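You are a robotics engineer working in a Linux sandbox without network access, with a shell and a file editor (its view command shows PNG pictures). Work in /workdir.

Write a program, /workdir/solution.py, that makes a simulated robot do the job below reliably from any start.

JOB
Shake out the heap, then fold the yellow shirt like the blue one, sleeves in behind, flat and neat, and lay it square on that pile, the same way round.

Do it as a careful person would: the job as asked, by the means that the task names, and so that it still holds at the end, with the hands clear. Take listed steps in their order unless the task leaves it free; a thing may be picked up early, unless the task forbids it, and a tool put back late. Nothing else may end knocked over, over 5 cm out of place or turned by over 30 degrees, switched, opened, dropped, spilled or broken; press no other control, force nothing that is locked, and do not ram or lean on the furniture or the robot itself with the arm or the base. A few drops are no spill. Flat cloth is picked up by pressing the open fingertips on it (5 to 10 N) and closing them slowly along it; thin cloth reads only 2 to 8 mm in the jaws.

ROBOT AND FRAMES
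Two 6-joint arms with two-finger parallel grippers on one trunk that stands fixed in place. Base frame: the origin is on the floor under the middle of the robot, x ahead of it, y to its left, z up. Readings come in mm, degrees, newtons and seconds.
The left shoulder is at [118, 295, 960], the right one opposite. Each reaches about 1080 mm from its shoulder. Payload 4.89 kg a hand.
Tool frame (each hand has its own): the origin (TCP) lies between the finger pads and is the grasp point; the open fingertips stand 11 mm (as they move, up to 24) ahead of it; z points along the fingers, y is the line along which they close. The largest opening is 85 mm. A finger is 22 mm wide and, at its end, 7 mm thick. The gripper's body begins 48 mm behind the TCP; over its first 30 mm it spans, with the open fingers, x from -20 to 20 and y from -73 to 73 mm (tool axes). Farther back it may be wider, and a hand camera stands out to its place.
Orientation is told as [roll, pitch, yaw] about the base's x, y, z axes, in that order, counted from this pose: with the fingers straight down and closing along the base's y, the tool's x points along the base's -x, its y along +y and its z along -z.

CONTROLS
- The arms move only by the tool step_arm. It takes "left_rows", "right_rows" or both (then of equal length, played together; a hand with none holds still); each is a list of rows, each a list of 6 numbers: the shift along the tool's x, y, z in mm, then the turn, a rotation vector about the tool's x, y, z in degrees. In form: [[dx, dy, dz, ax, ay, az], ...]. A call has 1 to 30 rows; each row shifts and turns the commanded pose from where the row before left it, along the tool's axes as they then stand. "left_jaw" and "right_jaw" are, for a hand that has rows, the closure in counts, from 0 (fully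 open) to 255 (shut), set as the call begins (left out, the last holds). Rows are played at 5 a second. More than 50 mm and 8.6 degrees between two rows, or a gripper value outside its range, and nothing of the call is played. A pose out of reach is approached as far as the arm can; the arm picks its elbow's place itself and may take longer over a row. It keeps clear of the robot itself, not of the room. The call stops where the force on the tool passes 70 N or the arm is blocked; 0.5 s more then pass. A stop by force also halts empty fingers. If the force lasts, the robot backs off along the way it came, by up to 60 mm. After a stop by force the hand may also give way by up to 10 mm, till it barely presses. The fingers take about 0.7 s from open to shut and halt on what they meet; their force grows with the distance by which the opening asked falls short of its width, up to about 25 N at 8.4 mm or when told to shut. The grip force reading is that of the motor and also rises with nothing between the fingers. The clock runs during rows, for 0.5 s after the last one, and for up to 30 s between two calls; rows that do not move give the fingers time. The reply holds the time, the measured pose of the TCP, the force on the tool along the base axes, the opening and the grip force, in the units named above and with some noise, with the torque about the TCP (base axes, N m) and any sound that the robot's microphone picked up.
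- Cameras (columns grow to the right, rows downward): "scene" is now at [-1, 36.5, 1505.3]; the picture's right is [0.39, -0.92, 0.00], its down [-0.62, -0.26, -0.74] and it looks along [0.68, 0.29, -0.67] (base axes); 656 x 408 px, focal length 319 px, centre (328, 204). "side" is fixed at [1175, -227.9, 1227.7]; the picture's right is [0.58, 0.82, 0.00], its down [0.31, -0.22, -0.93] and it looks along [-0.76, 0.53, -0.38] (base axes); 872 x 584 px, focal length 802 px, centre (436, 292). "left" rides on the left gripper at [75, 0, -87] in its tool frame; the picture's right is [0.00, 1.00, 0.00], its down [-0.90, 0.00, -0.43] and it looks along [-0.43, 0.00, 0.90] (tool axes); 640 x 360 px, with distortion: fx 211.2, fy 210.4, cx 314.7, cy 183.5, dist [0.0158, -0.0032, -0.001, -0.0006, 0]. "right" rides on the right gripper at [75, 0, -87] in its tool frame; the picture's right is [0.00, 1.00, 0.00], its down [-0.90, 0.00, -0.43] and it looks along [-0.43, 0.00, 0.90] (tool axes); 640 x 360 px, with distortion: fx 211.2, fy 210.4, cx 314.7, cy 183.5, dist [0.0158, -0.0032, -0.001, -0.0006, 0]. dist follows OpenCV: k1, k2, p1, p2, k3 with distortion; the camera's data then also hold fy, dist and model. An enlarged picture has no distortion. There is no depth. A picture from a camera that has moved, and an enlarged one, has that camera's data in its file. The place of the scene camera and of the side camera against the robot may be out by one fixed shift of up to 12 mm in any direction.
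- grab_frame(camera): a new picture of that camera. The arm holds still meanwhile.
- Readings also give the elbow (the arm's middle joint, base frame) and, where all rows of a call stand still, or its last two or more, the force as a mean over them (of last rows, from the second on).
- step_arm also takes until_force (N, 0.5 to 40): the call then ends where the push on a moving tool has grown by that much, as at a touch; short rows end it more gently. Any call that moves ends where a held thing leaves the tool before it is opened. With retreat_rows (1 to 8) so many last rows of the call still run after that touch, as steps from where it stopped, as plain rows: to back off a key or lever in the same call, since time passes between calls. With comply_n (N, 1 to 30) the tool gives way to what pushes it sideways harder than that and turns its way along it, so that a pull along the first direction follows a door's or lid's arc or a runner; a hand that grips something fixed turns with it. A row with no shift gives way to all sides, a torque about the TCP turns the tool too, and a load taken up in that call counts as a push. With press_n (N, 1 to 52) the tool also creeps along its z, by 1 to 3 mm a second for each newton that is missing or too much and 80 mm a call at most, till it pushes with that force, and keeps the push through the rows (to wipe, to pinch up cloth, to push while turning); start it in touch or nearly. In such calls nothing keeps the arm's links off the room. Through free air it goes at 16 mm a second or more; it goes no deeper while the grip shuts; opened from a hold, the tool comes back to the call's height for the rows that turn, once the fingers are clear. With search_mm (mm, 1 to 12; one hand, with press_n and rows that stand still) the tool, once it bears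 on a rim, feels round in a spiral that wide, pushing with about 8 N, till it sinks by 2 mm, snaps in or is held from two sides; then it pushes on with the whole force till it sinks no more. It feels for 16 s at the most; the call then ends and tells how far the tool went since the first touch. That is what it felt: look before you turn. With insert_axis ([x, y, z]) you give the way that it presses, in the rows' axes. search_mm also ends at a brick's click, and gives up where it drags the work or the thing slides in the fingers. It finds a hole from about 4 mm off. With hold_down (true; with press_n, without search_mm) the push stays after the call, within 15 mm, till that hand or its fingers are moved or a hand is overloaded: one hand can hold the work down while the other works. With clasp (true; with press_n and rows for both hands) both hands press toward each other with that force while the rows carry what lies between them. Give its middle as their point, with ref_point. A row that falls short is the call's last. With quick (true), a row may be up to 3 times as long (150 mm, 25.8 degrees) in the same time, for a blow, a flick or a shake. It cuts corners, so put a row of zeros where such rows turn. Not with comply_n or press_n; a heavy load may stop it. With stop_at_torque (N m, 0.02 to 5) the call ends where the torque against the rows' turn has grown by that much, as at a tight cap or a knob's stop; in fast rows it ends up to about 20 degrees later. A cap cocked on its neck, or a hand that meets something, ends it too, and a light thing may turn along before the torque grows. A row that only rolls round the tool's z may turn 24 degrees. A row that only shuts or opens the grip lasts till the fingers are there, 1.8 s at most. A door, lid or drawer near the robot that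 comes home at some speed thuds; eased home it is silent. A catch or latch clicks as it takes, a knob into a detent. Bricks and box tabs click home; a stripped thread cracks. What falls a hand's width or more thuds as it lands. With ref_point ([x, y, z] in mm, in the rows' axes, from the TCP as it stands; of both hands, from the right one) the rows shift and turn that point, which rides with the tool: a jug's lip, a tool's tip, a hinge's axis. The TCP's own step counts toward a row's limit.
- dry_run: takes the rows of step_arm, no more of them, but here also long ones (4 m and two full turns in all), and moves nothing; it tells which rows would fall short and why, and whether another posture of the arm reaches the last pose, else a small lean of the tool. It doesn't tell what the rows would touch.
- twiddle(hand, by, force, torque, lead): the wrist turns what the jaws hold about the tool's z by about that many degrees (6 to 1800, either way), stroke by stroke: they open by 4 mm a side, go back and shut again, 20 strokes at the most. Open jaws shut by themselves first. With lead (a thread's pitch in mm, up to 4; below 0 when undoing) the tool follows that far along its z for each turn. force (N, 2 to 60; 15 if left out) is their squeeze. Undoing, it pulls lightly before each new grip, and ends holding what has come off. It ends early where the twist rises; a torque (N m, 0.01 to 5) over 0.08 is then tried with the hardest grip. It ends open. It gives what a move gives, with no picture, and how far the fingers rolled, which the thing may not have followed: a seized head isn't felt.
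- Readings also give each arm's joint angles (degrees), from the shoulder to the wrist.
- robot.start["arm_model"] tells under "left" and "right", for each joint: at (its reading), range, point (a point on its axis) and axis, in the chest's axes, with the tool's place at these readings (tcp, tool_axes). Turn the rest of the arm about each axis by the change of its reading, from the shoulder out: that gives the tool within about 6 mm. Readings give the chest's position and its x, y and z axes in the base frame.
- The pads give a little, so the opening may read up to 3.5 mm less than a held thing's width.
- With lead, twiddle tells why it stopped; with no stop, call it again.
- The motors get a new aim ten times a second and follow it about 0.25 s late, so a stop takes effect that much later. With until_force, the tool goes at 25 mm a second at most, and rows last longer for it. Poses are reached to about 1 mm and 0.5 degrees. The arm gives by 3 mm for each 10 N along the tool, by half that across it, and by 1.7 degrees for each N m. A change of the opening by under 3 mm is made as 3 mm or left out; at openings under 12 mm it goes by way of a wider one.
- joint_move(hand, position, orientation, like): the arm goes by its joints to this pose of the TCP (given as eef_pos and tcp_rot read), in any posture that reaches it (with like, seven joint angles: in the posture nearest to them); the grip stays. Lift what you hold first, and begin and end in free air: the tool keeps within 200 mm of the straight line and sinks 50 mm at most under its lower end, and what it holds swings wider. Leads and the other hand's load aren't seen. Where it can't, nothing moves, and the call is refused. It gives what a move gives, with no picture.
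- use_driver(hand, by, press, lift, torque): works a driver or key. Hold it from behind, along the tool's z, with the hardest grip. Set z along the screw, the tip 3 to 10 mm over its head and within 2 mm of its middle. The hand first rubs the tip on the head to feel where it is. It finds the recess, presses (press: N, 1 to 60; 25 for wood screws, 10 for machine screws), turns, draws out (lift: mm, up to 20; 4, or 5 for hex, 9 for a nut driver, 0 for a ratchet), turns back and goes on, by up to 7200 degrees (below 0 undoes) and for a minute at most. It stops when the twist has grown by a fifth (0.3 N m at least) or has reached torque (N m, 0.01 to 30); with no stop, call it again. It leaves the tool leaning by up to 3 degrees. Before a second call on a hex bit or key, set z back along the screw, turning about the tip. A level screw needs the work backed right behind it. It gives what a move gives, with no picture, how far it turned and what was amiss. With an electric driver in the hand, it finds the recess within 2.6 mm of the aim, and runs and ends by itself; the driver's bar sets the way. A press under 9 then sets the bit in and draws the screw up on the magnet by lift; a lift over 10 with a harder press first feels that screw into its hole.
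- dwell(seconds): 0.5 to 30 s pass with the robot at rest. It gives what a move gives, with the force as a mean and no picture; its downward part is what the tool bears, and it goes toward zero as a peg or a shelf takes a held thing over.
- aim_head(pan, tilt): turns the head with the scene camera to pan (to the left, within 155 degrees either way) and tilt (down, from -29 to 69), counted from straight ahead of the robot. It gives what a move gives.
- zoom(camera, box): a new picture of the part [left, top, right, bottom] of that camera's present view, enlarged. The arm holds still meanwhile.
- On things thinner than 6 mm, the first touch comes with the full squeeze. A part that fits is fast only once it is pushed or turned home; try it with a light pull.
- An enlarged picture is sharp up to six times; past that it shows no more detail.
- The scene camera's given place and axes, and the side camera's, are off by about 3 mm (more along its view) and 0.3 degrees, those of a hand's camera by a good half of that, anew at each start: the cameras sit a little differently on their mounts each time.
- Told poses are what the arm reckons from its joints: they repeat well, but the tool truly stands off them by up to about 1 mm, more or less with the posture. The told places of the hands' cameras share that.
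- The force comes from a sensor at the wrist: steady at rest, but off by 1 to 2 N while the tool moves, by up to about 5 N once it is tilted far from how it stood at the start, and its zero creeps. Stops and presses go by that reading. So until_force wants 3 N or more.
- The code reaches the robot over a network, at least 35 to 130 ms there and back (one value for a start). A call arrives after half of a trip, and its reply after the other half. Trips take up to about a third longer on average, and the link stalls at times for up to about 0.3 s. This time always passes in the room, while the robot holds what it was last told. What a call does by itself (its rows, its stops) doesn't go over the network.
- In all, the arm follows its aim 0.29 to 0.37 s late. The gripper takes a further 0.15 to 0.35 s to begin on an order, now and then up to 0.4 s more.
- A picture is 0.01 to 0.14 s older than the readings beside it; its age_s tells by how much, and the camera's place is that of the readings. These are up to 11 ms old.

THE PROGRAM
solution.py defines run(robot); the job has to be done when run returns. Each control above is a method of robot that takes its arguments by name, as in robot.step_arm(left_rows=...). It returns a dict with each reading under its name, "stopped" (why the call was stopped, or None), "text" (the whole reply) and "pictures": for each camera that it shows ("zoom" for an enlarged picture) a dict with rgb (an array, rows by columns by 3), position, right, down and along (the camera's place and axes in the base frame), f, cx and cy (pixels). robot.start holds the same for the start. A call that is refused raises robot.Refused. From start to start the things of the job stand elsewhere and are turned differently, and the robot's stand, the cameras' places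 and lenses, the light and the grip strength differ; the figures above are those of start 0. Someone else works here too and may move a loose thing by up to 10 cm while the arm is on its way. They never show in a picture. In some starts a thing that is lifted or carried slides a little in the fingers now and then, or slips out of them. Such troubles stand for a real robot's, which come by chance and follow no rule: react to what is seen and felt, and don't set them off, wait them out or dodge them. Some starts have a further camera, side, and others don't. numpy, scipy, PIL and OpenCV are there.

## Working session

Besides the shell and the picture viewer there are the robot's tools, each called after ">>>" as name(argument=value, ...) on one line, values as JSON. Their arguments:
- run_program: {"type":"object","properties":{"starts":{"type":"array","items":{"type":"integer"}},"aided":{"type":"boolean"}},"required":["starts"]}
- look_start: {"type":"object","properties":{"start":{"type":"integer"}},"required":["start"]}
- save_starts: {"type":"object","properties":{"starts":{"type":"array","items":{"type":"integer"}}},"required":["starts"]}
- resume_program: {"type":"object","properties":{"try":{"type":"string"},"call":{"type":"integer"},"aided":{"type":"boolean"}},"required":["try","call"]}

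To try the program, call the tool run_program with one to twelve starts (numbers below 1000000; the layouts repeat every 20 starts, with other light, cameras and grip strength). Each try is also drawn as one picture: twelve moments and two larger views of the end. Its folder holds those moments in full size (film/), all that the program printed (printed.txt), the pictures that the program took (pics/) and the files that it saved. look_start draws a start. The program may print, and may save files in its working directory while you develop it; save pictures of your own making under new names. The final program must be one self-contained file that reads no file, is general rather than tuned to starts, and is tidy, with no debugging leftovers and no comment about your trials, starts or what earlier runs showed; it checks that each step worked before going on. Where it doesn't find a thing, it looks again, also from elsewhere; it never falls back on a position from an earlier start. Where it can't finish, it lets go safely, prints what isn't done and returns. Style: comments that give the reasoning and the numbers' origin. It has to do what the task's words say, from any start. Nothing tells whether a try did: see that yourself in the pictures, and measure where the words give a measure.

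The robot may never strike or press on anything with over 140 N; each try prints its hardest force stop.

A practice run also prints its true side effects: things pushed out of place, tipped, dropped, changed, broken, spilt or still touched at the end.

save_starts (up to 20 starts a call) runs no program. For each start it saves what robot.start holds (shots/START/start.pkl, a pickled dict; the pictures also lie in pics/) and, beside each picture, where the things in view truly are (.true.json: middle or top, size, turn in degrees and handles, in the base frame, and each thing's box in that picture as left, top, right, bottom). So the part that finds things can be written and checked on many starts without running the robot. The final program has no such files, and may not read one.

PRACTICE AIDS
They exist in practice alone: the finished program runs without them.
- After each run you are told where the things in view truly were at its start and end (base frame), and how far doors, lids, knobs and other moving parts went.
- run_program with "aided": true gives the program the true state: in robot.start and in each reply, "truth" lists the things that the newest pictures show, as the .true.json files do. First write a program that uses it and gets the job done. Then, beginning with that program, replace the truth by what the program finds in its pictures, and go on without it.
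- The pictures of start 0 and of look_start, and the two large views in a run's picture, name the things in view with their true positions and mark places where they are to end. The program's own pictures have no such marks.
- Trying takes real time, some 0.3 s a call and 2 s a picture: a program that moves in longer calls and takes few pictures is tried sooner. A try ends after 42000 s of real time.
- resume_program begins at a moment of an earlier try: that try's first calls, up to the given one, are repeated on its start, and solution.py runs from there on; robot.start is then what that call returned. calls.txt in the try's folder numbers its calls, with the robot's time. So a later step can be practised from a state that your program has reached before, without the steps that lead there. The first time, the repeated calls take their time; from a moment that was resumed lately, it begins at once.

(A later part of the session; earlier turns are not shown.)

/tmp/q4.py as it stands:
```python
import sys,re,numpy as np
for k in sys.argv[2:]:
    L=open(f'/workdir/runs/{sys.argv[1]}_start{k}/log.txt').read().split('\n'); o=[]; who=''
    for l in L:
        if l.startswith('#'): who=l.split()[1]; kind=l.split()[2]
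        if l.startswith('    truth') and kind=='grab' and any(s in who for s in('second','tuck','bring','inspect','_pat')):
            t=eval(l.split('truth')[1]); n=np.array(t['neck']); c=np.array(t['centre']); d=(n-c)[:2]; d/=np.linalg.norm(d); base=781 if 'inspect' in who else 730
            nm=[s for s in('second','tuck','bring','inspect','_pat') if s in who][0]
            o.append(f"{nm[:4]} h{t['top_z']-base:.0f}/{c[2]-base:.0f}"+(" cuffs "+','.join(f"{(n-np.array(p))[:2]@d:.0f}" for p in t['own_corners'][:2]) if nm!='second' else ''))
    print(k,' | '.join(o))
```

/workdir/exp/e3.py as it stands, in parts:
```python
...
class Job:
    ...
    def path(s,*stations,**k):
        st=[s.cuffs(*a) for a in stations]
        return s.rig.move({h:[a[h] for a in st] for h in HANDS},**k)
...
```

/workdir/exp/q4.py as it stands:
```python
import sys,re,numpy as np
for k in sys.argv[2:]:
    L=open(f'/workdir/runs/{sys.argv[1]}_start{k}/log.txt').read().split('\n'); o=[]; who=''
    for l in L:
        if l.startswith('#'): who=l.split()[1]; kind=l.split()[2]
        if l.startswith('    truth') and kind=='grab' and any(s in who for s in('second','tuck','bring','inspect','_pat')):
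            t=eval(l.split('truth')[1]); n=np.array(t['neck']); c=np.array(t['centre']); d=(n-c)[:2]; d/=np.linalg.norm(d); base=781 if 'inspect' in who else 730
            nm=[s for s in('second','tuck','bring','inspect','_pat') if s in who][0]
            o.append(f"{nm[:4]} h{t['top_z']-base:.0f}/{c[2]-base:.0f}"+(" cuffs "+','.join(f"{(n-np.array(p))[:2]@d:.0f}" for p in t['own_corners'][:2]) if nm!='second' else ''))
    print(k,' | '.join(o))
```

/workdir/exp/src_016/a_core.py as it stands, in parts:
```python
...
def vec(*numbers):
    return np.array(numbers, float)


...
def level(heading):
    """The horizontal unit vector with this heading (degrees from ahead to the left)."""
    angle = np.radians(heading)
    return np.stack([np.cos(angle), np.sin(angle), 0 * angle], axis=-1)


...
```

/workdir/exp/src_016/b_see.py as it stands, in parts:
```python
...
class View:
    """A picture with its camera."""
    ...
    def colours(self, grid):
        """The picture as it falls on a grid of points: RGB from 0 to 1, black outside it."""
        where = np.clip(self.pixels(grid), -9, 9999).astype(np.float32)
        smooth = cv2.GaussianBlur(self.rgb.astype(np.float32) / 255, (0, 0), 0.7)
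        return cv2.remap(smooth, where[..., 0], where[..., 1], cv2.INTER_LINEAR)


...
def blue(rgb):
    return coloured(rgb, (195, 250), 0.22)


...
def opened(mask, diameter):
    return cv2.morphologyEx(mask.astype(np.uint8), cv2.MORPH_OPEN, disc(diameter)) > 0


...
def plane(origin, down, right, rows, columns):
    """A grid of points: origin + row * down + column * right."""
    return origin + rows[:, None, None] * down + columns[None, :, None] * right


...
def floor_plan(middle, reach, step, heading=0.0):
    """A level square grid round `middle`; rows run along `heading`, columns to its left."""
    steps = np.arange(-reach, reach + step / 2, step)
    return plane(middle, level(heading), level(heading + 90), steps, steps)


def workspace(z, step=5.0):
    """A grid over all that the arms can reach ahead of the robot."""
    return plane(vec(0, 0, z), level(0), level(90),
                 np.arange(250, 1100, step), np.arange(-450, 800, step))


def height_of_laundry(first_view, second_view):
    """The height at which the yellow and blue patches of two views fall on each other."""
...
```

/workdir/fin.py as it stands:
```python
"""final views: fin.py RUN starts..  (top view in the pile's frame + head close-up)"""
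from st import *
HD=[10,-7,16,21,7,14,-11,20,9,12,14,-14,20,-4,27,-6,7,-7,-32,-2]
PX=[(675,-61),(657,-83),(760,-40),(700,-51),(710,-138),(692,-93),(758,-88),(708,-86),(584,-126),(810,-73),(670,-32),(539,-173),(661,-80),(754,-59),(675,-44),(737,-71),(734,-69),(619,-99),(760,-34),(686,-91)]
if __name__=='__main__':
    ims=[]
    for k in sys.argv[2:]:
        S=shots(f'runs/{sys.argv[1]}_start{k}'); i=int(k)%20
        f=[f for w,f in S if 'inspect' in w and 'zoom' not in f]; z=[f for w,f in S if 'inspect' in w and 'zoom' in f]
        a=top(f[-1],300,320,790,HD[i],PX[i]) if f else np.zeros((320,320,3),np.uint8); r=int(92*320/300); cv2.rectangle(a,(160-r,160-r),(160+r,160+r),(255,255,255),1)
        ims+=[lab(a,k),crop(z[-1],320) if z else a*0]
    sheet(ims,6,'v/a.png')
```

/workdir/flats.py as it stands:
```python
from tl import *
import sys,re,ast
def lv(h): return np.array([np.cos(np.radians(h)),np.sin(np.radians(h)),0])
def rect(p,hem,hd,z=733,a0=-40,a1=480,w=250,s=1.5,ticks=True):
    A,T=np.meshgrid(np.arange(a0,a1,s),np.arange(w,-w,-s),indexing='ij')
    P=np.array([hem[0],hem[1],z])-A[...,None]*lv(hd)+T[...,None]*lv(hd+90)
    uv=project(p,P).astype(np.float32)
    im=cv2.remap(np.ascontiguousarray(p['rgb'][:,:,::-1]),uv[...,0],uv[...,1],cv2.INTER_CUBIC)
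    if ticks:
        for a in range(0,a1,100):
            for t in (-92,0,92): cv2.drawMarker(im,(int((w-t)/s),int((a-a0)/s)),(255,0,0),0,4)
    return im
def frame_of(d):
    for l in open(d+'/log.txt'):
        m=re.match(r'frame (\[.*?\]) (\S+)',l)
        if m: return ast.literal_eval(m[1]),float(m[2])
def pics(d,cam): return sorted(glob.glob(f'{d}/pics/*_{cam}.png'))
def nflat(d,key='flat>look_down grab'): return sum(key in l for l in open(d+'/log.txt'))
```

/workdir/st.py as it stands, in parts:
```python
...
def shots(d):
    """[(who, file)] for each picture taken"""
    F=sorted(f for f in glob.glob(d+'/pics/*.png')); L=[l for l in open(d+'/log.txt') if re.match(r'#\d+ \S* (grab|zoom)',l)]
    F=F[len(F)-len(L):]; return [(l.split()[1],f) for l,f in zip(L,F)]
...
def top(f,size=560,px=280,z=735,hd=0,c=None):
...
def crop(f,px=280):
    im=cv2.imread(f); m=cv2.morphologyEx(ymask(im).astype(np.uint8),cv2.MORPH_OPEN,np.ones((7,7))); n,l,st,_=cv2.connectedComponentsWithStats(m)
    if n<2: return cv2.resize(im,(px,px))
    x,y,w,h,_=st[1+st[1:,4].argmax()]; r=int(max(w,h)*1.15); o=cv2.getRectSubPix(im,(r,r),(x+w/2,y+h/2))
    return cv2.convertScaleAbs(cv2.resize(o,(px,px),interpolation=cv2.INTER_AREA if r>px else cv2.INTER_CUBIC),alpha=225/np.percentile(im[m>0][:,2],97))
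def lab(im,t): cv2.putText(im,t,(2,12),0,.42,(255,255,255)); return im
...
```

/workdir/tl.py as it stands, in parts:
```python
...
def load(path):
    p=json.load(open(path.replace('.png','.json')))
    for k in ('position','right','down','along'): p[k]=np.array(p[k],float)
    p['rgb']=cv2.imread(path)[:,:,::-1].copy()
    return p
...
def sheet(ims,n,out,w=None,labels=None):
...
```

```bash
cd /workdir && cat > /tmp/f2.py <<'E'
import sys; sys.path.insert(0,'/workdir')
from fin import *
ims=[]; idx=int(sys.argv[2])
for k in sys.argv[3:]:
    S=shots(f'runs/{sys.argv[1]}_start{k}'); i=int(k)%20
    f=[f for w,f in S if 'inspect' in w and 'zoom' not in f]; z=[f for w,f in S if 'inspect' in w and 'zoom' in f]
    a=top(f[idx],300,400,790,HD[i],PX[i]); r=int(92*400/300); cv2.rectangle(a,(200-r,200-r),(200+r,200+r),(255,255,255),1)
    ims+=[lab(a,k),crop(z[idx],400)]
sheet(ims,4,'v/a.png')
E
export OMP_NUM_THREADS=1; python3 /tmp/f2.py 017 1 40 42 43 44 46 49 58 51; python3 exp/q4.py 017 40 42 43 44 46 49 58 55 51; grep -h '^glance' runs/017_start{40,42,46,49,51}/log.txt | cut -c1-70 | paste - - - ; ls runs/017_start53 runs/017_start53/pics | head -30
```

```text
40 seco h23/6 | tuck h40/10 cuffs 128,199 | brin h56/16 cuffs 113,155 | brin h46/13 cuffs 76,122 | insp h49/16 cuffs 111,144 | insp h40/14 cuffs 110,146 | insp h55/17 cuffs 95,135
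42 seco h25/6 | tuck h52/13 cuffs 167,207 | brin h70/20 cuffs 131,127 | brin h60/17 cuffs 120,119 | brin h54/16 cuffs 112,112 | insp h53/19 cuffs 127,129 | insp h45/16 cuffs 128,131 | insp h45/16 cuffs 126,127
43 seco h23/5 | tuck h38/10 cuffs 92,231 | brin h51/15 cuffs 77,152 | brin h44/12 cuffs 53,129 | insp h47/15 cuffs 69,146 | insp h36/13 cuffs 67,146 | insp h39/13 cuffs 37,125
44 seco h27/5 | tuck h48/11 cuffs 173,204 | brin h47/16 cuffs 150,176 | brin h43/13 cuffs 130,156 | insp h48/17 cuffs 138,159 | insp h40/14 cuffs 140,161 | insp h41/15 cuffs 140,162
46 seco h23/5 | tuck h44/11 cuffs 146,198 | tuck h41/10 cuffs 159,198 | brin h46/16 cuffs 145,172 | brin h41/12 cuffs 116,141 | insp h44/16 cuffs 133,151 | insp h38/14 cuffs 134,151 | insp h39/14 cuffs 136,153
49 seco h25/6 | tuck h39/10 cuffs 112,187 | brin h48/16 cuffs 108,156 | brin h41/13 cuffs 85,134 | insp h45/16 cuffs 148,154 | insp h37/14 cuffs 149,156 | insp h36/14 cuffs 148,155
58 seco h22/5 | tuck h40/10 cuffs 201,207 | brin h47/15 cuffs 160,167 | brin h42/12 cuffs 136,144 | insp h45/16 cuffs 147,150 | insp h38/14 cuffs 148,151 | insp h39/14 cuffs 139,148
55 seco h30/5 | tuck h60/12 cuffs 154,190 | brin h51/16 cuffs 152,162 | brin h44/13 cuffs 122,134 | insp h47/19 cuffs 136,141 | insp h38/15 cuffs 136,143
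51 seco h27/7 | tuck h40/13 cuffs 107,205 | brin h63/19 cuffs 99,159 | brin h50/14 cuffs 76,139 | brin h48/14 cuffs 70,131 | insp h57/21 cuffs 83,121 | insp h57/18 cuffs 74,108
glance [[-0.0, 0.1, 0.0], 0.0, -0.18]	glance [[0.0, 0.5, 0.0], -0.0, 0.0]	glance [[-0.0, 0.3, 0.0], 0.0, -0.54]
glance [[-0.1, 0.4, 0.0], 0.0, -0.18]	glance [[-0.2, 0.4, 0.0], 0.0, -0.36]	glance [[-0.1, 0.4, 0.0], -0.15, -0.06]
glance [[-0.1, 0.6, 0.0], 0.0, -1.27]	glance [[0.3, 0.2, 0.0], 0.18, 0.69]	glance [[0.5, 0.4, 0.0], -0.05, 0.15]
glance [[0.4, 0.2, 0.0], 0.0, 0.54]	glance [[0.3, 0.2, 0.0], 0.18, -0.39]	glance [[0.1, 0.1, 0.0], -0.05, -0.71]
glance [[0.5, 0.1, 0.0], 0.31, 0.04]	glance [[0.1, 0.1, 0.0], 0.18, 0.15]	glance [[0.0, -0.1, 0.0], 0.1, 0.14]
glance [[-0.3, 0.9, 0.0], -0.41, 0.4]	glance [[0.0, 0.7, 0.0], -0.31, -0.04]	glance [[-0.0, 0.5, 0.0], -0.31, 0.56]
glance [[-0.0, 0.3, 0.0], -0.08, -0.45]	glance [[-0.0, 0.0, 0.0], 0.15, -0.85]	glance [[-0.2, 0.7, 0.0], -0.31, 0.41]
glance [[-0.1, 0.1, 0.0], -0.08, -0.01]	glance [[0.0, 0.2, 0.0], 0.0, -0.43]	glance [[-0.0, 0.1, 0.0], 0.0, 0.6]
glance [[-0.0, 0.1, 0.0], 0.0, 0.6]	glance [[-0.0, 0.1, 0.0], 0.0, 0.6]	glance [[-0.3, 0.1, 0.0], -0.0, 0.15]
glance [[-0.1, 0.3, 0.0], 0.0, 0.3]	glance [[-0.0, 0.0, 0.0], 0.14, 0.79]	glance [[-0.1, 0.2, 0.0], 0.0, 0.46]
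glance [[3.2, 4.1, 0.0], -0.06, 0.84]	glance [[3.4, 3.7, 0.0], 0.2, 0.85]	glance [[3.4, 3.9, 0.0], 0.2, 0.36]
glance [[3.4, 3.7, 0.0], 0.2, 0.85]	glance [[3.1, 3.7, 0.0], 0.2, 0.36]	glance [[3.1, 4.1, 0.0], -0.11, 0.83]
glance [[3.1, 3.9, 0.0], -0.11, 0.34]	glance [[3.4, 3.7, 0.0], 0.2, 0.85]	glance [[-0.1, 0.3, 0.0], -0.19, 0.21]
runs/017_start53:
calls.txt
film
film.png
log.txt
pics
printed.txt
solution.py

runs/017_start53/pics:
000_left.json
000_left.png
000_right.json
000_right.png
000_scene.json
000_scene.png
000_side.json
000_side.png
003_scene.json
003_scene.png
005_left.json
005_left.png
007_scene.json
007_scene.png
009_scene.json
009_scene.png
011_scene.json
011_scene.png
012_scene.json
012_scene.png
```

View /workdir/v/a.png

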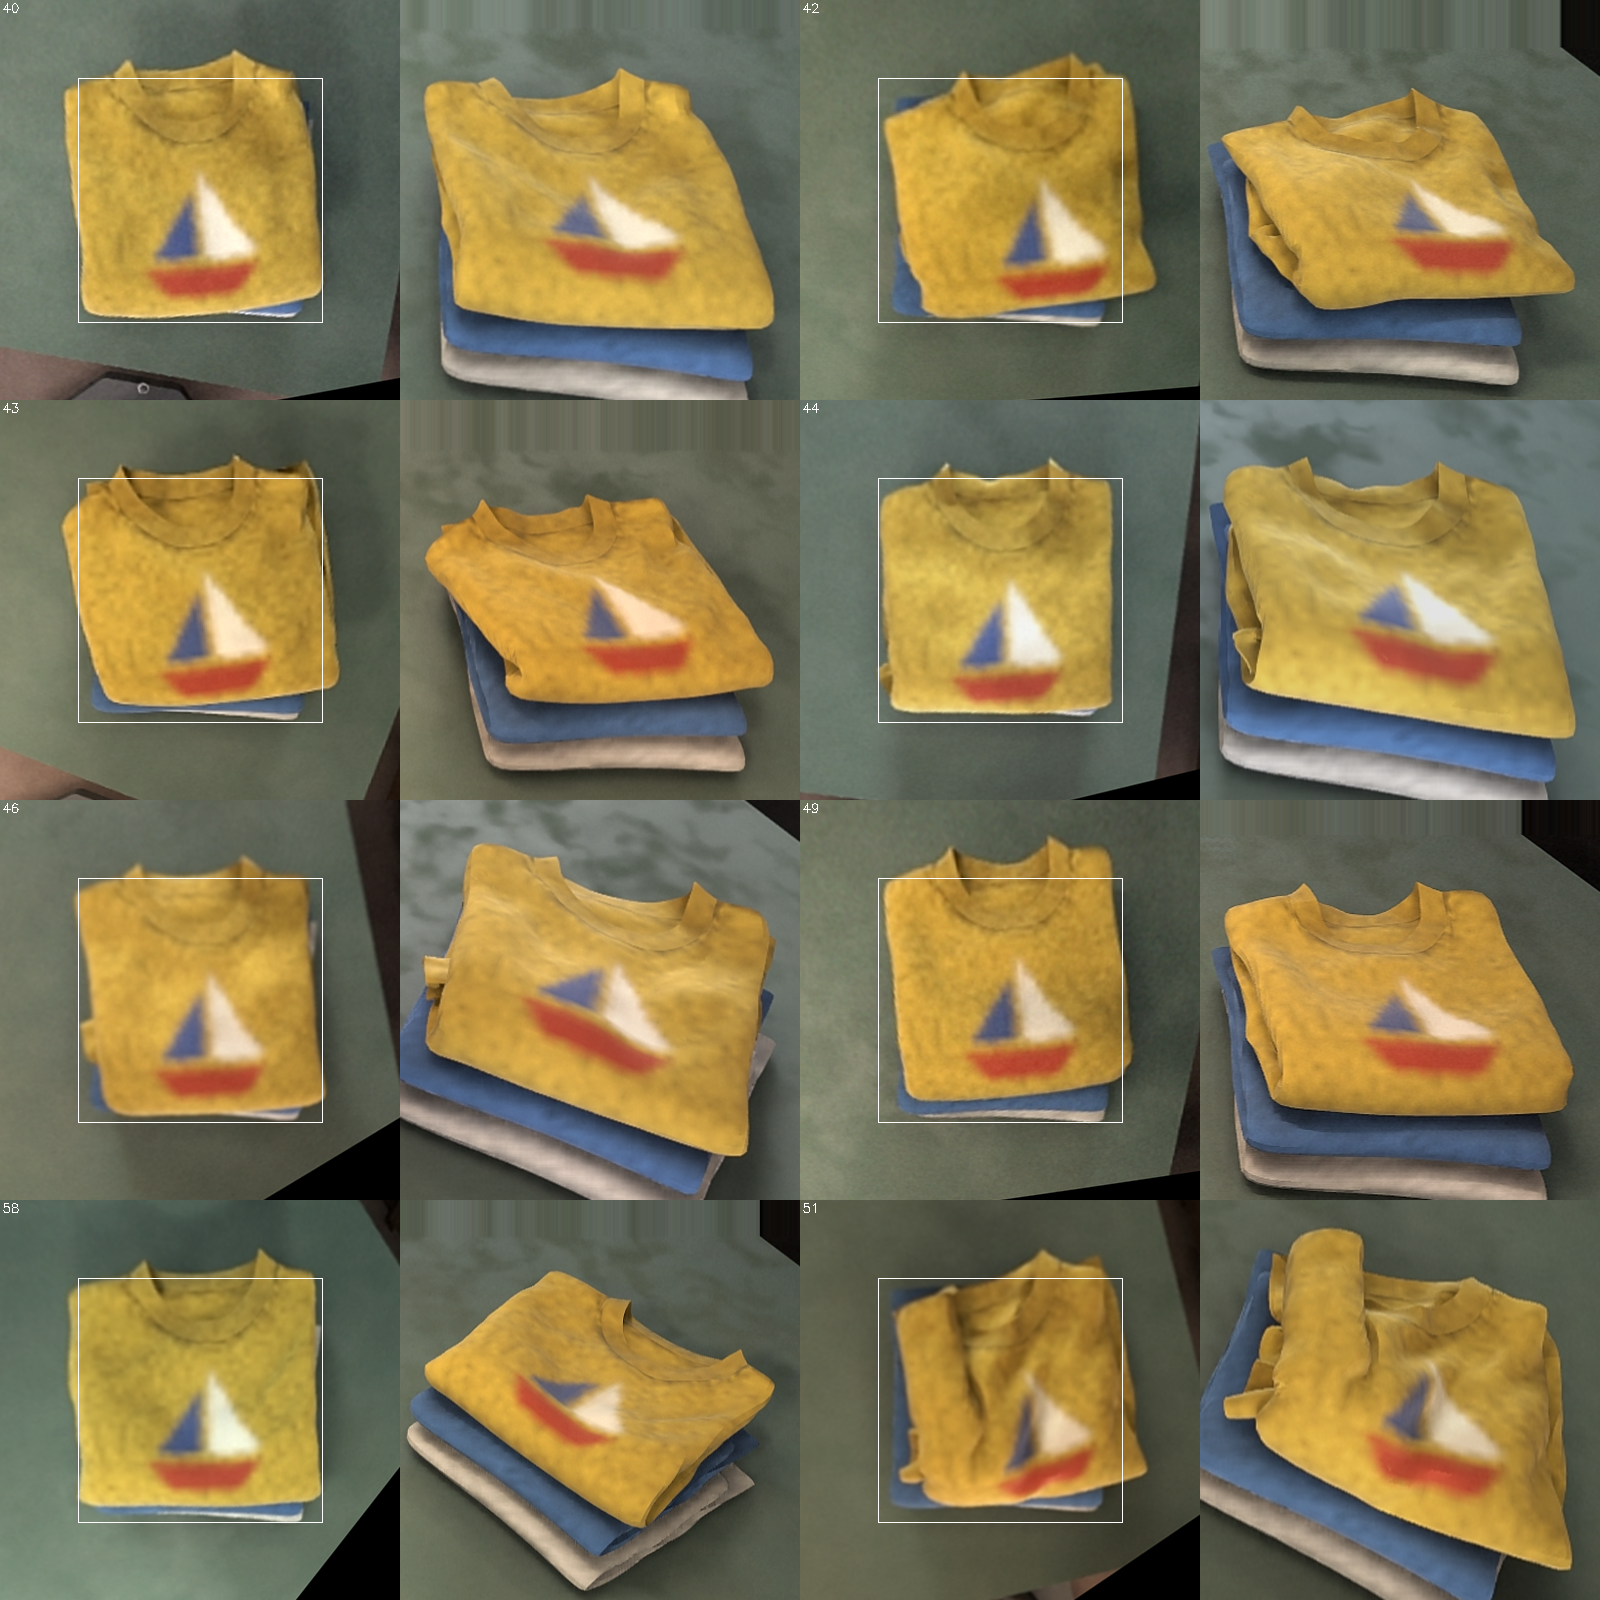

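```bash
cd /workdir && cat st.py; cat > /tmp/f3.py <<'E'
import sys; sys.path.insert(0,'/workdir')
from fin import *
import json
ims=[]
for k in sys.argv[2:]:
    S=shots(f'runs/{sys.argv[1]}_start{k}')
    row=[]
    for w,f in S:
        if 'zoom' in f and 'glance' not in w and any(s in w for s in('second','tuck','bring','lay_on_pile','inspect')):
            row.append(lab(crop(f,380),k+' '+[s for s in('second','tuck','bring','lay_on_pile','inspect') if s in w][0]))
    ims+=(row+[row[0]*0]*8)[:8]
sheet(ims,4,'v/a.png')
E
export OMP_NUM_THREADS=1; python3 /tmp/f3.py 017 42 51
```

```text
"""stage pictures of real runs: st.py RUN starts..."""
from flats import *
def shots(d):
    """[(who, file)] for each picture taken"""
    F=sorted(f for f in glob.glob(d+'/pics/*.png')); L=[l for l in open(d+'/log.txt') if re.match(r'#\d+ \S* (grab|zoom)',l)]
    F=F[len(F)-len(L):]; return [(l.split()[1],f) for l,f in zip(L,F)]
def ymask(im): h=cv2.cvtColor(im,cv2.COLOR_BGR2HSV); return (h[...,0]>16)&(h[...,0]<31)&(h[...,1]>120)
def top(f,size=560,px=280,z=735,hd=0,c=None):
    p=load(f)
    if c is None:
        im=ortho(p,z,350,1150,-350,750,5,False); m=cv2.morphologyEx(ymask(im).astype(np.uint8),cv2.MORPH_OPEN,np.ones((3,3))); n,l,st,_=cv2.connectedComponentsWithStats(m)
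        if n<2: return np.zeros((px,px,3),np.uint8)
        x,y,w,h,_=st[1+st[1:,4].argmax()]; c=(1150-5*(y+h/2),750-5*(x+w/2))
    g=np.linspace(size/2,-size/2,px); P=np.array([c[0],c[1],z])+g[:,None,None]*lv(hd)+g[None,:,None]*lv(hd+90); uv=project(p,P).astype(np.float32)
    im=cv2.remap(np.ascontiguousarray(p['rgb'][:,:,::-1]),uv[...,0],uv[...,1],cv2.INTER_CUBIC); m=ymask(im)
    return cv2.convertScaleAbs(im,alpha=225/np.percentile(im[m][:,2],97)) if m.any() else im
def crop(f,px=280):
    im=cv2.imread(f); m=cv2.morphologyEx(ymask(im).astype(np.uint8),cv2.MORPH_OPEN,np.ones((7,7))); n,l,st,_=cv2.connectedComponentsWithStats(m)
    if n<2: return cv2.resize(im,(px,px))
    x,y,w,h,_=st[1+st[1:,4].argmax()]; r=int(max(w,h)*1.15); o=cv2.getRectSubPix(im,(r,r),(x+w/2,y+h/2))
    return cv2.convertScaleAbs(cv2.resize(o,(px,px),interpolation=cv2.INTER_AREA if r>px else cv2.INTER_CUBIC),alpha=225/np.percentile(im[m>0][:,2],97))
def lab(im,t): cv2.putText(im,t,(2,12),0,.42,(255,255,255)); return im
if __name__=='__main__':
    ims=[]
    for k in sys.argv[2:]:
        S=shots(f'runs/{sys.argv[1]}_start{k}')
        for key,size in(('hang_by_hem',640),('find_fold_line',560),('fold_second_side',500),('tuck_in',420),('bring_to_edge>measure',300),('inspect',320)):
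            f=[f for w,f in S if key in w and 'zoom' not in f]
            ims.append(lab(top(f[0 if 'hem' in key else -1],size,z=785 if key=='inspect' else 735),f'{k} {key} {size}') if f else np.zeros((280,280,3),np.uint8))
    sheet(ims,6,'v/a.png')
```

View /workdir/v/a.png

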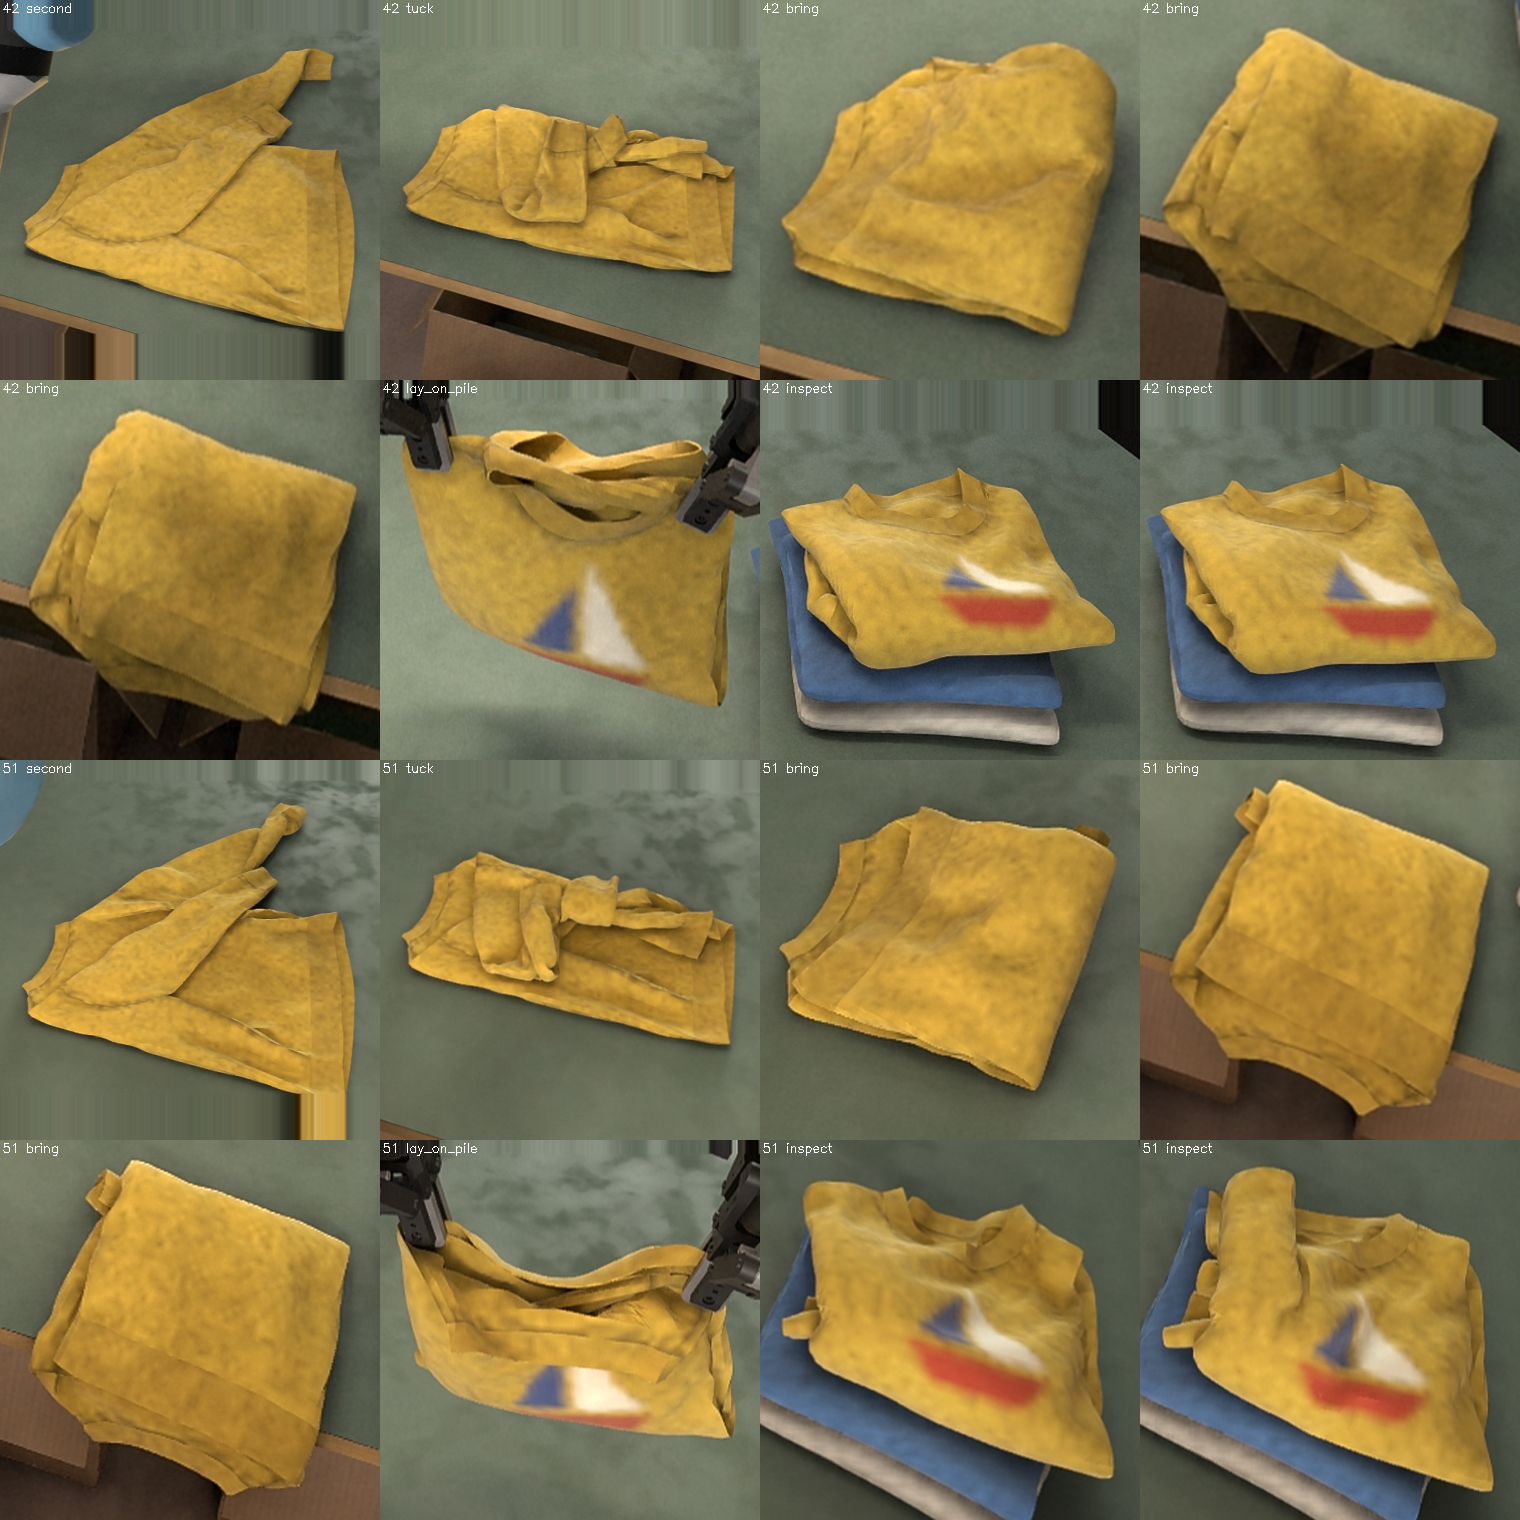

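```bash
cd /workdir && export OMP_NUM_THREADS=1; head -12 runs/017_start53/log.txt | cut -c1-200; cat > /tmp/f4.py <<'E'
import sys; sys.path.insert(0,'/workdir')
from tl import *
import types
m=types.ModuleType('m'); exec(open('/workdir/src/a_core.py').read()+open('/workdir/src/b_see.py').read(),m.__dict__)
d='/workdir/runs/017_start53/pics/'
a,b=m.View(load(d+'003_scene.png')),m.View(load(d+'005_left.png'))
h=m.height_of_laundry(a,b); print(h)
v=m.View(load(d+'009_scene.png'))
g=m.workspace(h); rgb=v.colours(g); mk=m.opened(m.blue(rgb),5)
hsv=cv2.cvtColor(rgb,cv2.COLOR_RGB2HSV); print(np.percentile(hsv[mk],[5,25,50,75,95],axis=0))
im=np.hstack([(rgb[::-1,::-1,::-1]*255).astype(np.uint8),np.repeat(mk[::-1,::-1,None]*255,3,2).astype(np.uint8)])
im=cv2.resize(im,None,fx=2.4,fy=2.4)
sc=cv2.imread(d+'009_scene.png')
cv2.imwrite('/workdir/v/a.png',np.hstack([sc,im]))
E
python3 /tmp/f4.py
```

```text
VAR {'fail': 'tauten', 'line': 20, 'level': 1}
#1 attempt>survey>go step 3 {'quick': True} t=1.4 real=5 | l [500, 720, 1104] [0, 0, 0] F[-0.4, -0.1, 0.3] w85.2 | r [499, -230, 1104] [0, 0, 30] F[0.3, -0.3, 0.1] w85.2 
#2 attempt>survey>turn_head aim_  {'pan': 18.0, 'tilt': 38.0} t=2.6 real=10 
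#3 attempt>survey>turn_head grab  {'camera': 'scene'} t=None real=13 
    truth {'centre': [699.0, 329.0, 753.0], 'corners': [[795.0, 306.0, 754.0], [710.0, 447.0, 736.0], [605.0, 361.0, 754.0], [720.0, 244.0, 737.0]], 'top_z': 800.0, 'own_corners': [[612.0, 290.0, 732.
#4 attempt>survey>go step 4 {'quick': True} t=4.5 real=20 | l [570, 260, 1194] [0, 0, 0] F[-0.2, 0.0, 0.1] w85.2 | r [499, -230, 1104] [0, 0, 30] F[-0.1, 0.0, 0.1] w85.2 
#5 attempt>survey grab  {'camera': 'left'} t=None real=22 
    truth {'centre': [699.0, 329.0, 753.0], 'corners': [[795.0, 306.0, 754.0], [710.0, 447.0, 736.0], [605.0, 361.0, 754.0], [720.0, 244.0, 737.0]], 'top_z': 800.0, 'own_corners': [[612.0, 290.0, 732.
#6 attempt>survey>overview>go step 4 {'quick': True} t=7.4 real=33 | l [501, 720, 1104] [0, 0, 0] F[-0.7, -0.3, -0.3] w85.2 | r [500, -231, 1104] [0, 0, 30] F[-0.3, 0.2, 0.6] w85.2 
#7 attempt>survey>overview grab  {'camera': 'scene'} t=None real=35 
    truth {'centre': [699.0, 329.0, 753.0], 'corners': [[795.0, 306.0, 754.0], [710.0, 447.0, 736.0], [605.0, 361.0, 754.0], [720.0, 244.0, 737.0]], 'top_z': 800.0, 'own_corners': [[612.0, 290.0, 732.
#8 attempt>survey>overview>go step 1 {'quick': True} t=9.5 real=41 | l [500, 721, 1104] [0, 0, 0] F[-0.8, -0.5, -0.4] w85.2 | r [500, -230, 1104] [0, 0, 30] F[-0.4, -0.3, 0.3] w85.2 
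770
[[2.19114655e+02 2.23732035e-01 4.72877735e-01]
 [2.20350403e+02 2.36358523e-01 4.83896315e-01]
 [2.21329254e+02 2.51630515e-01 5.00039816e-01]
 [2.22346237e+02 2.65262321e-01 5.20143896e-01]
 [2.24282423e+02 2.75601920e-01 5.40777051e-01]]
```

View /workdir/v/a.png

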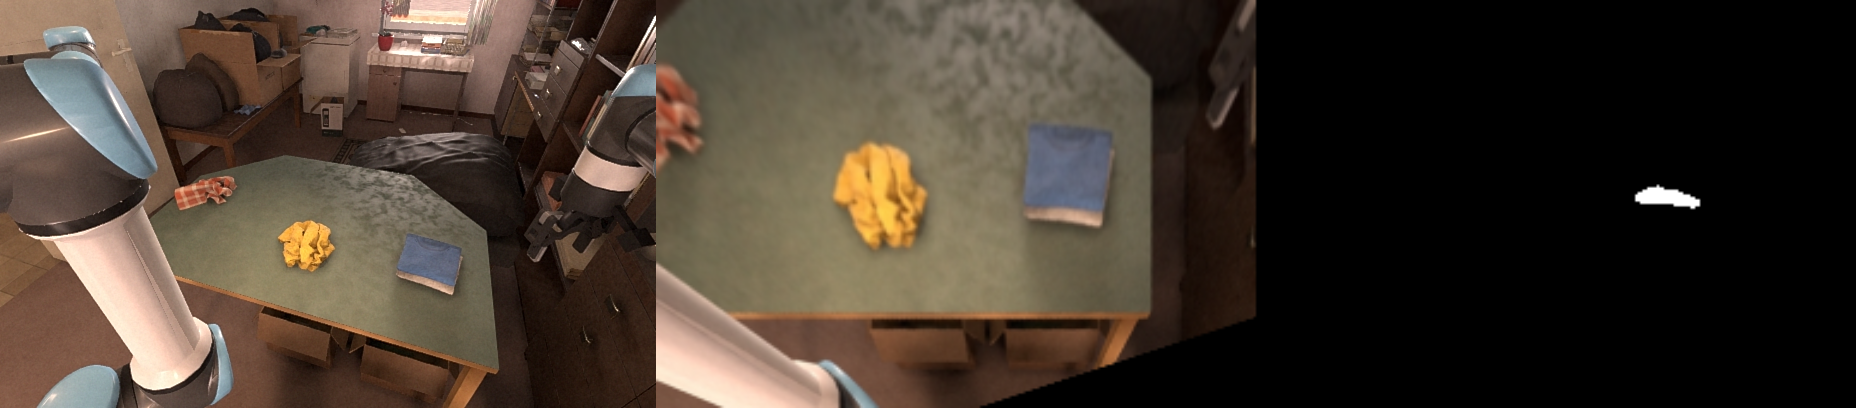

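>>> save_starts(starts=[200,201,202,203,204,205,206,207,208,209,210,211,212,213,214,215,216,217,218,219])

```text
shots/200: start.pkl, pics/000_scene.true.json, pics/000_right.true.json, pics/000_left.true.json, pics/000_side.true.json
shots/201: start.pkl, pics/000_scene.true.json, pics/000_right.true.json, pics/000_left.true.json, pics/000_side.true.json
shots/202: start.pkl, pics/000_scene.true.json, pics/000_right.true.json, pics/000_left.true.json, pics/000_side.true.json
shots/203: start.pkl, pics/000_scene.true.json, pics/000_right.true.json, pics/000_left.true.json, pics/000_side.true.json
shots/204: start.pkl, pics/000_scene.true.json, pics/000_right.true.json, pics/000_left.true.json, pics/000_side.true.json
shots/205: start.pkl, pics/000_scene.true.json, pics/000_right.true.json, pics/000_left.true.json, pics/000_side.true.json
shots/206: start.pkl, pics/000_scene.true.json, pics/000_right.true.json, pics/000_left.true.json, pics/000_side.true.json
shots/207: start.pkl, pics/000_scene.true.json, pics/000_right.true.json, pics/000_left.true.json, pics/000_side.true.json
shots/208: start.pkl, pics/000_scene.true.json, pics/000_right.true.json, pics/000_left.true.json, pics/000_side.true.json
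shots/209: start.pkl, pics/000_scene.true.json, pics/000_right.true.json, pics/000_left.true.json, pics/000_side.true.json
shots/210: start.pkl, pics/000_scene.true.json, pics/000_right.true.json, pics/000_left.true.json, pics/000_side.true.json
shots/211: start.pkl, pics/000_scene.true.json, pics/000_right.true.json, pics/000_left.true.json, pics/000_side.true.json
shots/212: start.pkl, pics/000_scene.true.json, pics/000_right.true.json, pics/000_left.true.json, pics/000_side.true.json
shots/213: start.pkl, pics/000_scene.true.json, pics/000_right.true.json, pics/000_left.true.json, pics/000_side.true.json
shots/214: start.pkl, pics/000_scene.true.json, pics/000_right.true.json, pics/000_left.true.json, pics/000_side.true.json
shots/215: start.pkl, pics/000_scene.true.json, pics/000_right.true.json, pics/000_left.true.json, pics/000_side.true.json
shots/216: start.pkl, pics/000_scene.true.json, pics/000_right.true.json, pics/000_left.true.json, pics/000_side.true.json
shots/217: start.pkl, pics/000_scene.true.json, pics/000_right.true.json, pics/000_left.true.json, pics/000_side.true.json
shots/218: start.pkl, pics/000_scene.true.json, pics/000_right.true.json, pics/000_left.true.json, pics/000_side.true.json
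shots/219: start.pkl, pics/000_scene.true.json, pics/000_right.true.json, pics/000_left.true.json, pics/000_side.true.json
```

```bash
cd /workdir; ls shots | tr '\n' ' '; ls shots/200 shots/200/pics; python3 -c "
import json;print([{k:t[k] for k in t if k in('name','centre','top','box','turn','size','middle')} for t in (lambda j: j if isinstance(j,list) else j.get('things',j))(json.load(open('/workdir/shots/200/pics/000_scene.true.json')))])" | cut -c1-900
```

```text
0 1 10 11 12 13 14 15 16 17 18 19 2 20 200 201 202 203 204 205 206 207 208 209 21 210 211 212 213 214 215 216 217 218 219 22 25 28 3 30 31 32 34 36 37 39 4 40 42 43 44 46 47 49 5 51 52 53 55 58 6 7 8 9 shots/200:
pics
start.pkl

shots/200/pics:
000_left.json
000_left.png
000_left.true.json
000_right.json
000_right.png
000_right.true.json
000_scene.json
000_scene.png
000_scene.true.json
000_side.json
000_side.png
000_side.true.json
[{'name': 'yellow shirt', 'centre': [749.0, 329.0, 753.0], 'box': [317, 182, 367, 226]}, {'name': 'folded blue shirt', 'centre': [675.0, -61.0, 768.0], 'size': [184.0, 183.0, 26.0], 'box': [420, 227, 481, 281]}, {'name': 'folded white shirt', 'centre': [668.0, -57.0, 743.0], 'size': [184.0, 183.0, 26.0], 'box': [419, 262, 479, 289]}]
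```

>>> save_starts(starts=[220,221,222,223,224,225,226,227,228,229,230,231,232,233,234,235,236,237,238,239])

```text
shots/220: start.pkl, pics/000_scene.true.json, pics/000_right.true.json, pics/000_left.true.json, pics/000_side.true.json
shots/221: start.pkl, pics/000_scene.true.json, pics/000_right.true.json, pics/000_left.true.json, pics/000_side.true.json
shots/222: start.pkl, pics/000_scene.true.json, pics/000_right.true.json, pics/000_left.true.json, pics/000_side.true.json
shots/223: start.pkl, pics/000_scene.true.json, pics/000_right.true.json, pics/000_left.true.json, pics/000_side.true.json
shots/224: start.pkl, pics/000_scene.true.json, pics/000_right.true.json, pics/000_left.true.json, pics/000_side.true.json
shots/225: start.pkl, pics/000_scene.true.json, pics/000_right.true.json, pics/000_left.true.json, pics/000_side.true.json
shots/226: start.pkl, pics/000_scene.true.json, pics/000_right.true.json, pics/000_left.true.json, pics/000_side.true.json
shots/227: start.pkl, pics/000_scene.true.json, pics/000_right.true.json, pics/000_left.true.json, pics/000_side.true.json
shots/228: start.pkl, pics/000_scene.true.json, pics/000_right.true.json, pics/000_left.true.json, pics/000_side.true.json
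shots/229: start.pkl, pics/000_scene.true.json, pics/000_right.true.json, pics/000_left.true.json, pics/000_side.true.json
shots/230: start.pkl, pics/000_scene.true.json, pics/000_right.true.json, pics/000_left.true.json, pics/000_side.true.json
shots/231: start.pkl, pics/000_scene.true.json, pics/000_right.true.json, pics/000_left.true.json, pics/000_side.true.json
shots/232: start.pkl, pics/000_scene.true.json, pics/000_right.true.json, pics/000_left.true.json, pics/000_side.true.json
shots/233: start.pkl, pics/000_scene.true.json, pics/000_right.true.json, pics/000_left.true.json, pics/000_side.true.json
shots/234: start.pkl, pics/000_scene.true.json, pics/000_right.true.json, pics/000_left.true.json, pics/000_side.true.json
shots/235: start.pkl, pics/000_scene.true.json, pics/000_right.true.json, pics/000_left.true.json, pics/000_side.true.json
shots/236: start.pkl, pics/000_scene.true.json, pics/000_right.true.json, pics/000_left.true.json, pics/000_side.true.json
shots/237: start.pkl, pics/000_scene.true.json, pics/000_right.true.json, pics/000_left.true.json, pics/000_side.true.json
shots/238: start.pkl, pics/000_scene.true.json, pics/000_right.true.json, pics/000_left.true.json, pics/000_side.true.json
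shots/239: start.pkl, pics/000_scene.true.json, pics/000_right.true.json, pics/000_left.true.json, pics/000_side.true.json
```

>>> save_starts(starts=[240,241,242,243,244,245,246,247,248,249,250,251,252,253,254,255,256,257,258,259])

```text
shots/240: start.pkl, pics/000_scene.true.json, pics/000_right.true.json, pics/000_left.true.json, pics/000_side.true.json
shots/241: start.pkl, pics/000_scene.true.json, pics/000_right.true.json, pics/000_left.true.json, pics/000_side.true.json
shots/242: start.pkl, pics/000_scene.true.json, pics/000_right.true.json, pics/000_left.true.json, pics/000_side.true.json
shots/243: start.pkl, pics/000_scene.true.json, pics/000_right.true.json, pics/000_left.true.json, pics/000_side.true.json
shots/244: start.pkl, pics/000_scene.true.json, pics/000_right.true.json, pics/000_left.true.json, pics/000_side.true.json
shots/245: start.pkl, pics/000_scene.true.json, pics/000_right.true.json, pics/000_left.true.json, pics/000_side.true.json
shots/246: start.pkl, pics/000_scene.true.json, pics/000_right.true.json, pics/000_left.true.json, pics/000_side.true.json
shots/247: start.pkl, pics/000_scene.true.json, pics/000_right.true.json, pics/000_left.true.json, pics/000_side.true.json
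shots/248: start.pkl, pics/000_scene.true.json, pics/000_right.true.json, pics/000_left.true.json, pics/000_side.true.json
shots/249: start.pkl, pics/000_scene.true.json, pics/000_right.true.json, pics/000_left.true.json, pics/000_side.true.json
shots/250: start.pkl, pics/000_scene.true.json, pics/000_right.true.json, pics/000_left.true.json, pics/000_side.true.json
shots/251: start.pkl, pics/000_scene.true.json, pics/000_right.true.json, pics/000_left.true.json, pics/000_side.true.json
shots/252: start.pkl, pics/000_scene.true.json, pics/000_right.true.json, pics/000_left.true.json, pics/000_side.true.json
shots/253: start.pkl, pics/000_scene.true.json, pics/000_right.true.json, pics/000_left.true.json, pics/000_side.true.json
shots/254: start.pkl, pics/000_scene.true.json, pics/000_right.true.json, pics/000_left.true.json, pics/000_side.true.json
shots/255: start.pkl, pics/000_scene.true.json, pics/000_right.true.json, pics/000_left.true.json, pics/000_side.true.json
shots/256: start.pkl, pics/000_scene.true.json, pics/000_right.true.json, pics/000_left.true.json, pics/000_side.true.json
shots/257: start.pkl, pics/000_scene.true.json, pics/000_right.true.json, pics/000_left.true.json, pics/000_side.true.json
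shots/258: start.pkl, pics/000_scene.true.json, pics/000_right.true.json, pics/000_left.true.json, pics/000_side.true.json
shots/259: start.pkl, pics/000_scene.true.json, pics/000_right.true.json, pics/000_left.true.json, pics/000_side.true.json
```

```bash
cd /workdir && export OMP_NUM_THREADS=1; cat > col.py <<'E'
import sys; sys.path.insert(0,'/workdir')
from fin import *
import json,types,os
m=types.ModuleType('m'); exec(open('/workdir/src/a_core.py').read()+open('/workdir/src/b_see.py').read(),m.__dict__)
def samples():
    for d in sorted(glob.glob('shots/*'),key=lambda d:int(d.split('/')[1])):
        k=int(d.split('/')[1])
        for cam in('scene','left','right'):
            f=f'{d}/pics/000_{cam}'
            if not os.path.exists(f+'.png'): continue
            j=json.load(open(f+'.true.json')); j=j if isinstance(j,list) else j['things']
            yield k,cam,m.View(load(f+'.png')),{t['name']:t for t in j}
if __name__=='__main__':
    R={'y':[],'b':[],'t':[]}
    for k,cam,v,T in samples():
        for key,name,r in(('y','yellow shirt',40),('b','folded blue shirt',60)):
            if name in T:
                c=v.colours(m.floor_plan(np.array(T[name]['centre'])+(0,0,15),r,4)); h=cv2.cvtColor(c,cv2.COLOR_RGB2HSV).reshape(-1,3)
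                ok=(h[:,1]>.3)&(abs(h[:,0]-45)<25) if key=='y' else (h[:,1]>.08)&(abs(h[:,0]-220)<45)&(h[:,2]>.15)
                if ok.mean()>.85: R[key].append((k,cam,*np.percentile(h[ok],[3,50,97],axis=0).T.ravel()))
        c=v.colours(m.plane(m.vec(0,0,730),m.level(0),m.level(90),np.arange(540,900,8.),np.arange(-200,650,8.))).reshape(-1,3); c=c[c.sum(1)>.3]
        if len(c)>2500: h=cv2.cvtColor(np.median(c,axis=0)[None,None],cv2.COLOR_RGB2HSV)[0,0]; R['t'].append((k,cam,*np.repeat(h,3)))
    np.set_printoptions(precision=2,suppress=True,linewidth=150)
    for key in R:
        A=np.array([r[2:] for r in R[key]]); print(key,len(A)); print(np.percentile(A,[0,5,50,95,100],axis=0))
        for c in(1,4,7): o=np.argsort(A[:,c]); print('  lo',[R[key][i][:2] for i in o[:3]],'hi',[R[key][i][:2] for i in o[-3:]])
E
python3 col.py
```

```text
y 248
[[22.41 31.38 32.12  0.31  0.4   0.66  0.08  0.1   0.53]
 [24.02 37.43 38.64  0.34  0.59  0.7   0.12  0.58  0.68]
 [36.96 40.81 42.8   0.57  0.67  0.76  0.42  0.79  0.9 ]
 [40.98 45.48 50.48  0.64  0.72  0.82  0.6   0.98  1.  ]
 [44.91 57.69 60.08  0.69  0.77  0.86  0.81  1.    1.  ]]
  lo [(256, 'left'), (53, 'scene'), (1, 'scene')] hi [(252, 'left'), (252, 'right'), (252, 'scene')]
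  lo [(252, 'scene'), (21, 'left'), (252, 'right')] hi [(53, 'scene'), (223, 'right'), (256, 'left')]
  lo [(21, 'left'), (3, 'left'), (42, 'right')] hi [(52, 'right'), (252, 'right'), (209, 'right')]
b 232
[[195.37 211.36 212.85   0.12   0.2    0.24   0.16   0.26   0.28]
 [206.79 213.53 214.74   0.18   0.28   0.33   0.28   0.37   0.4 ]
 [213.85 216.02 217.85   0.3    0.37   0.41   0.37   0.47   0.52]
 [217.17 219.25 222.3    0.4    0.45   0.48   0.47   0.6    0.66]
 [222.35 226.4  236.05   0.52   0.57   0.61   0.55   0.66   0.73]]
  lo [(3, 'right'), (239, 'scene'), (2, 'scene')] hi [(46, 'left'), (240, 'left'), (53, 'scene')]
  lo [(53, 'scene'), (25, 'left'), (47, 'left')] hi [(241, 'right'), (236, 'scene'), (211, 'left')]
  lo [(42, 'right'), (248, 'scene'), (1, 'scene')] hi [(226, 'right'), (220, 'right'), (233, 'right')]
t 310
[[ 35.32  35.32  35.32   0.09   0.09   0.09   0.24   0.24   0.24]
 [ 58.6   58.6   58.6    0.11   0.11   0.11   0.32   0.32   0.32]
 [ 80.61  80.61  80.61   0.16   0.16   0.16   0.41   0.41   0.41]
 [125.01 125.01 125.01   0.22   0.22   0.22   0.53   0.53   0.53]
 [170.   170.   170.     0.41   0.41   0.41   0.68   0.68   0.68]]
  lo [(256, 'left'), (53, 'scene'), (1, 'scene')] hi [(241, 'scene'), (236, 'scene'), (211, 'left')]
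  lo [(255, 'right'), (11, 'scene'), (18, 'left')] hi [(249, 'left'), (53, 'scene'), (256, 'left')]
  lo [(42, 'right'), (248, 'scene'), (203, 'scene')] hi [(252, 'right'), (231, 'right'), (252, 'scene')]
```

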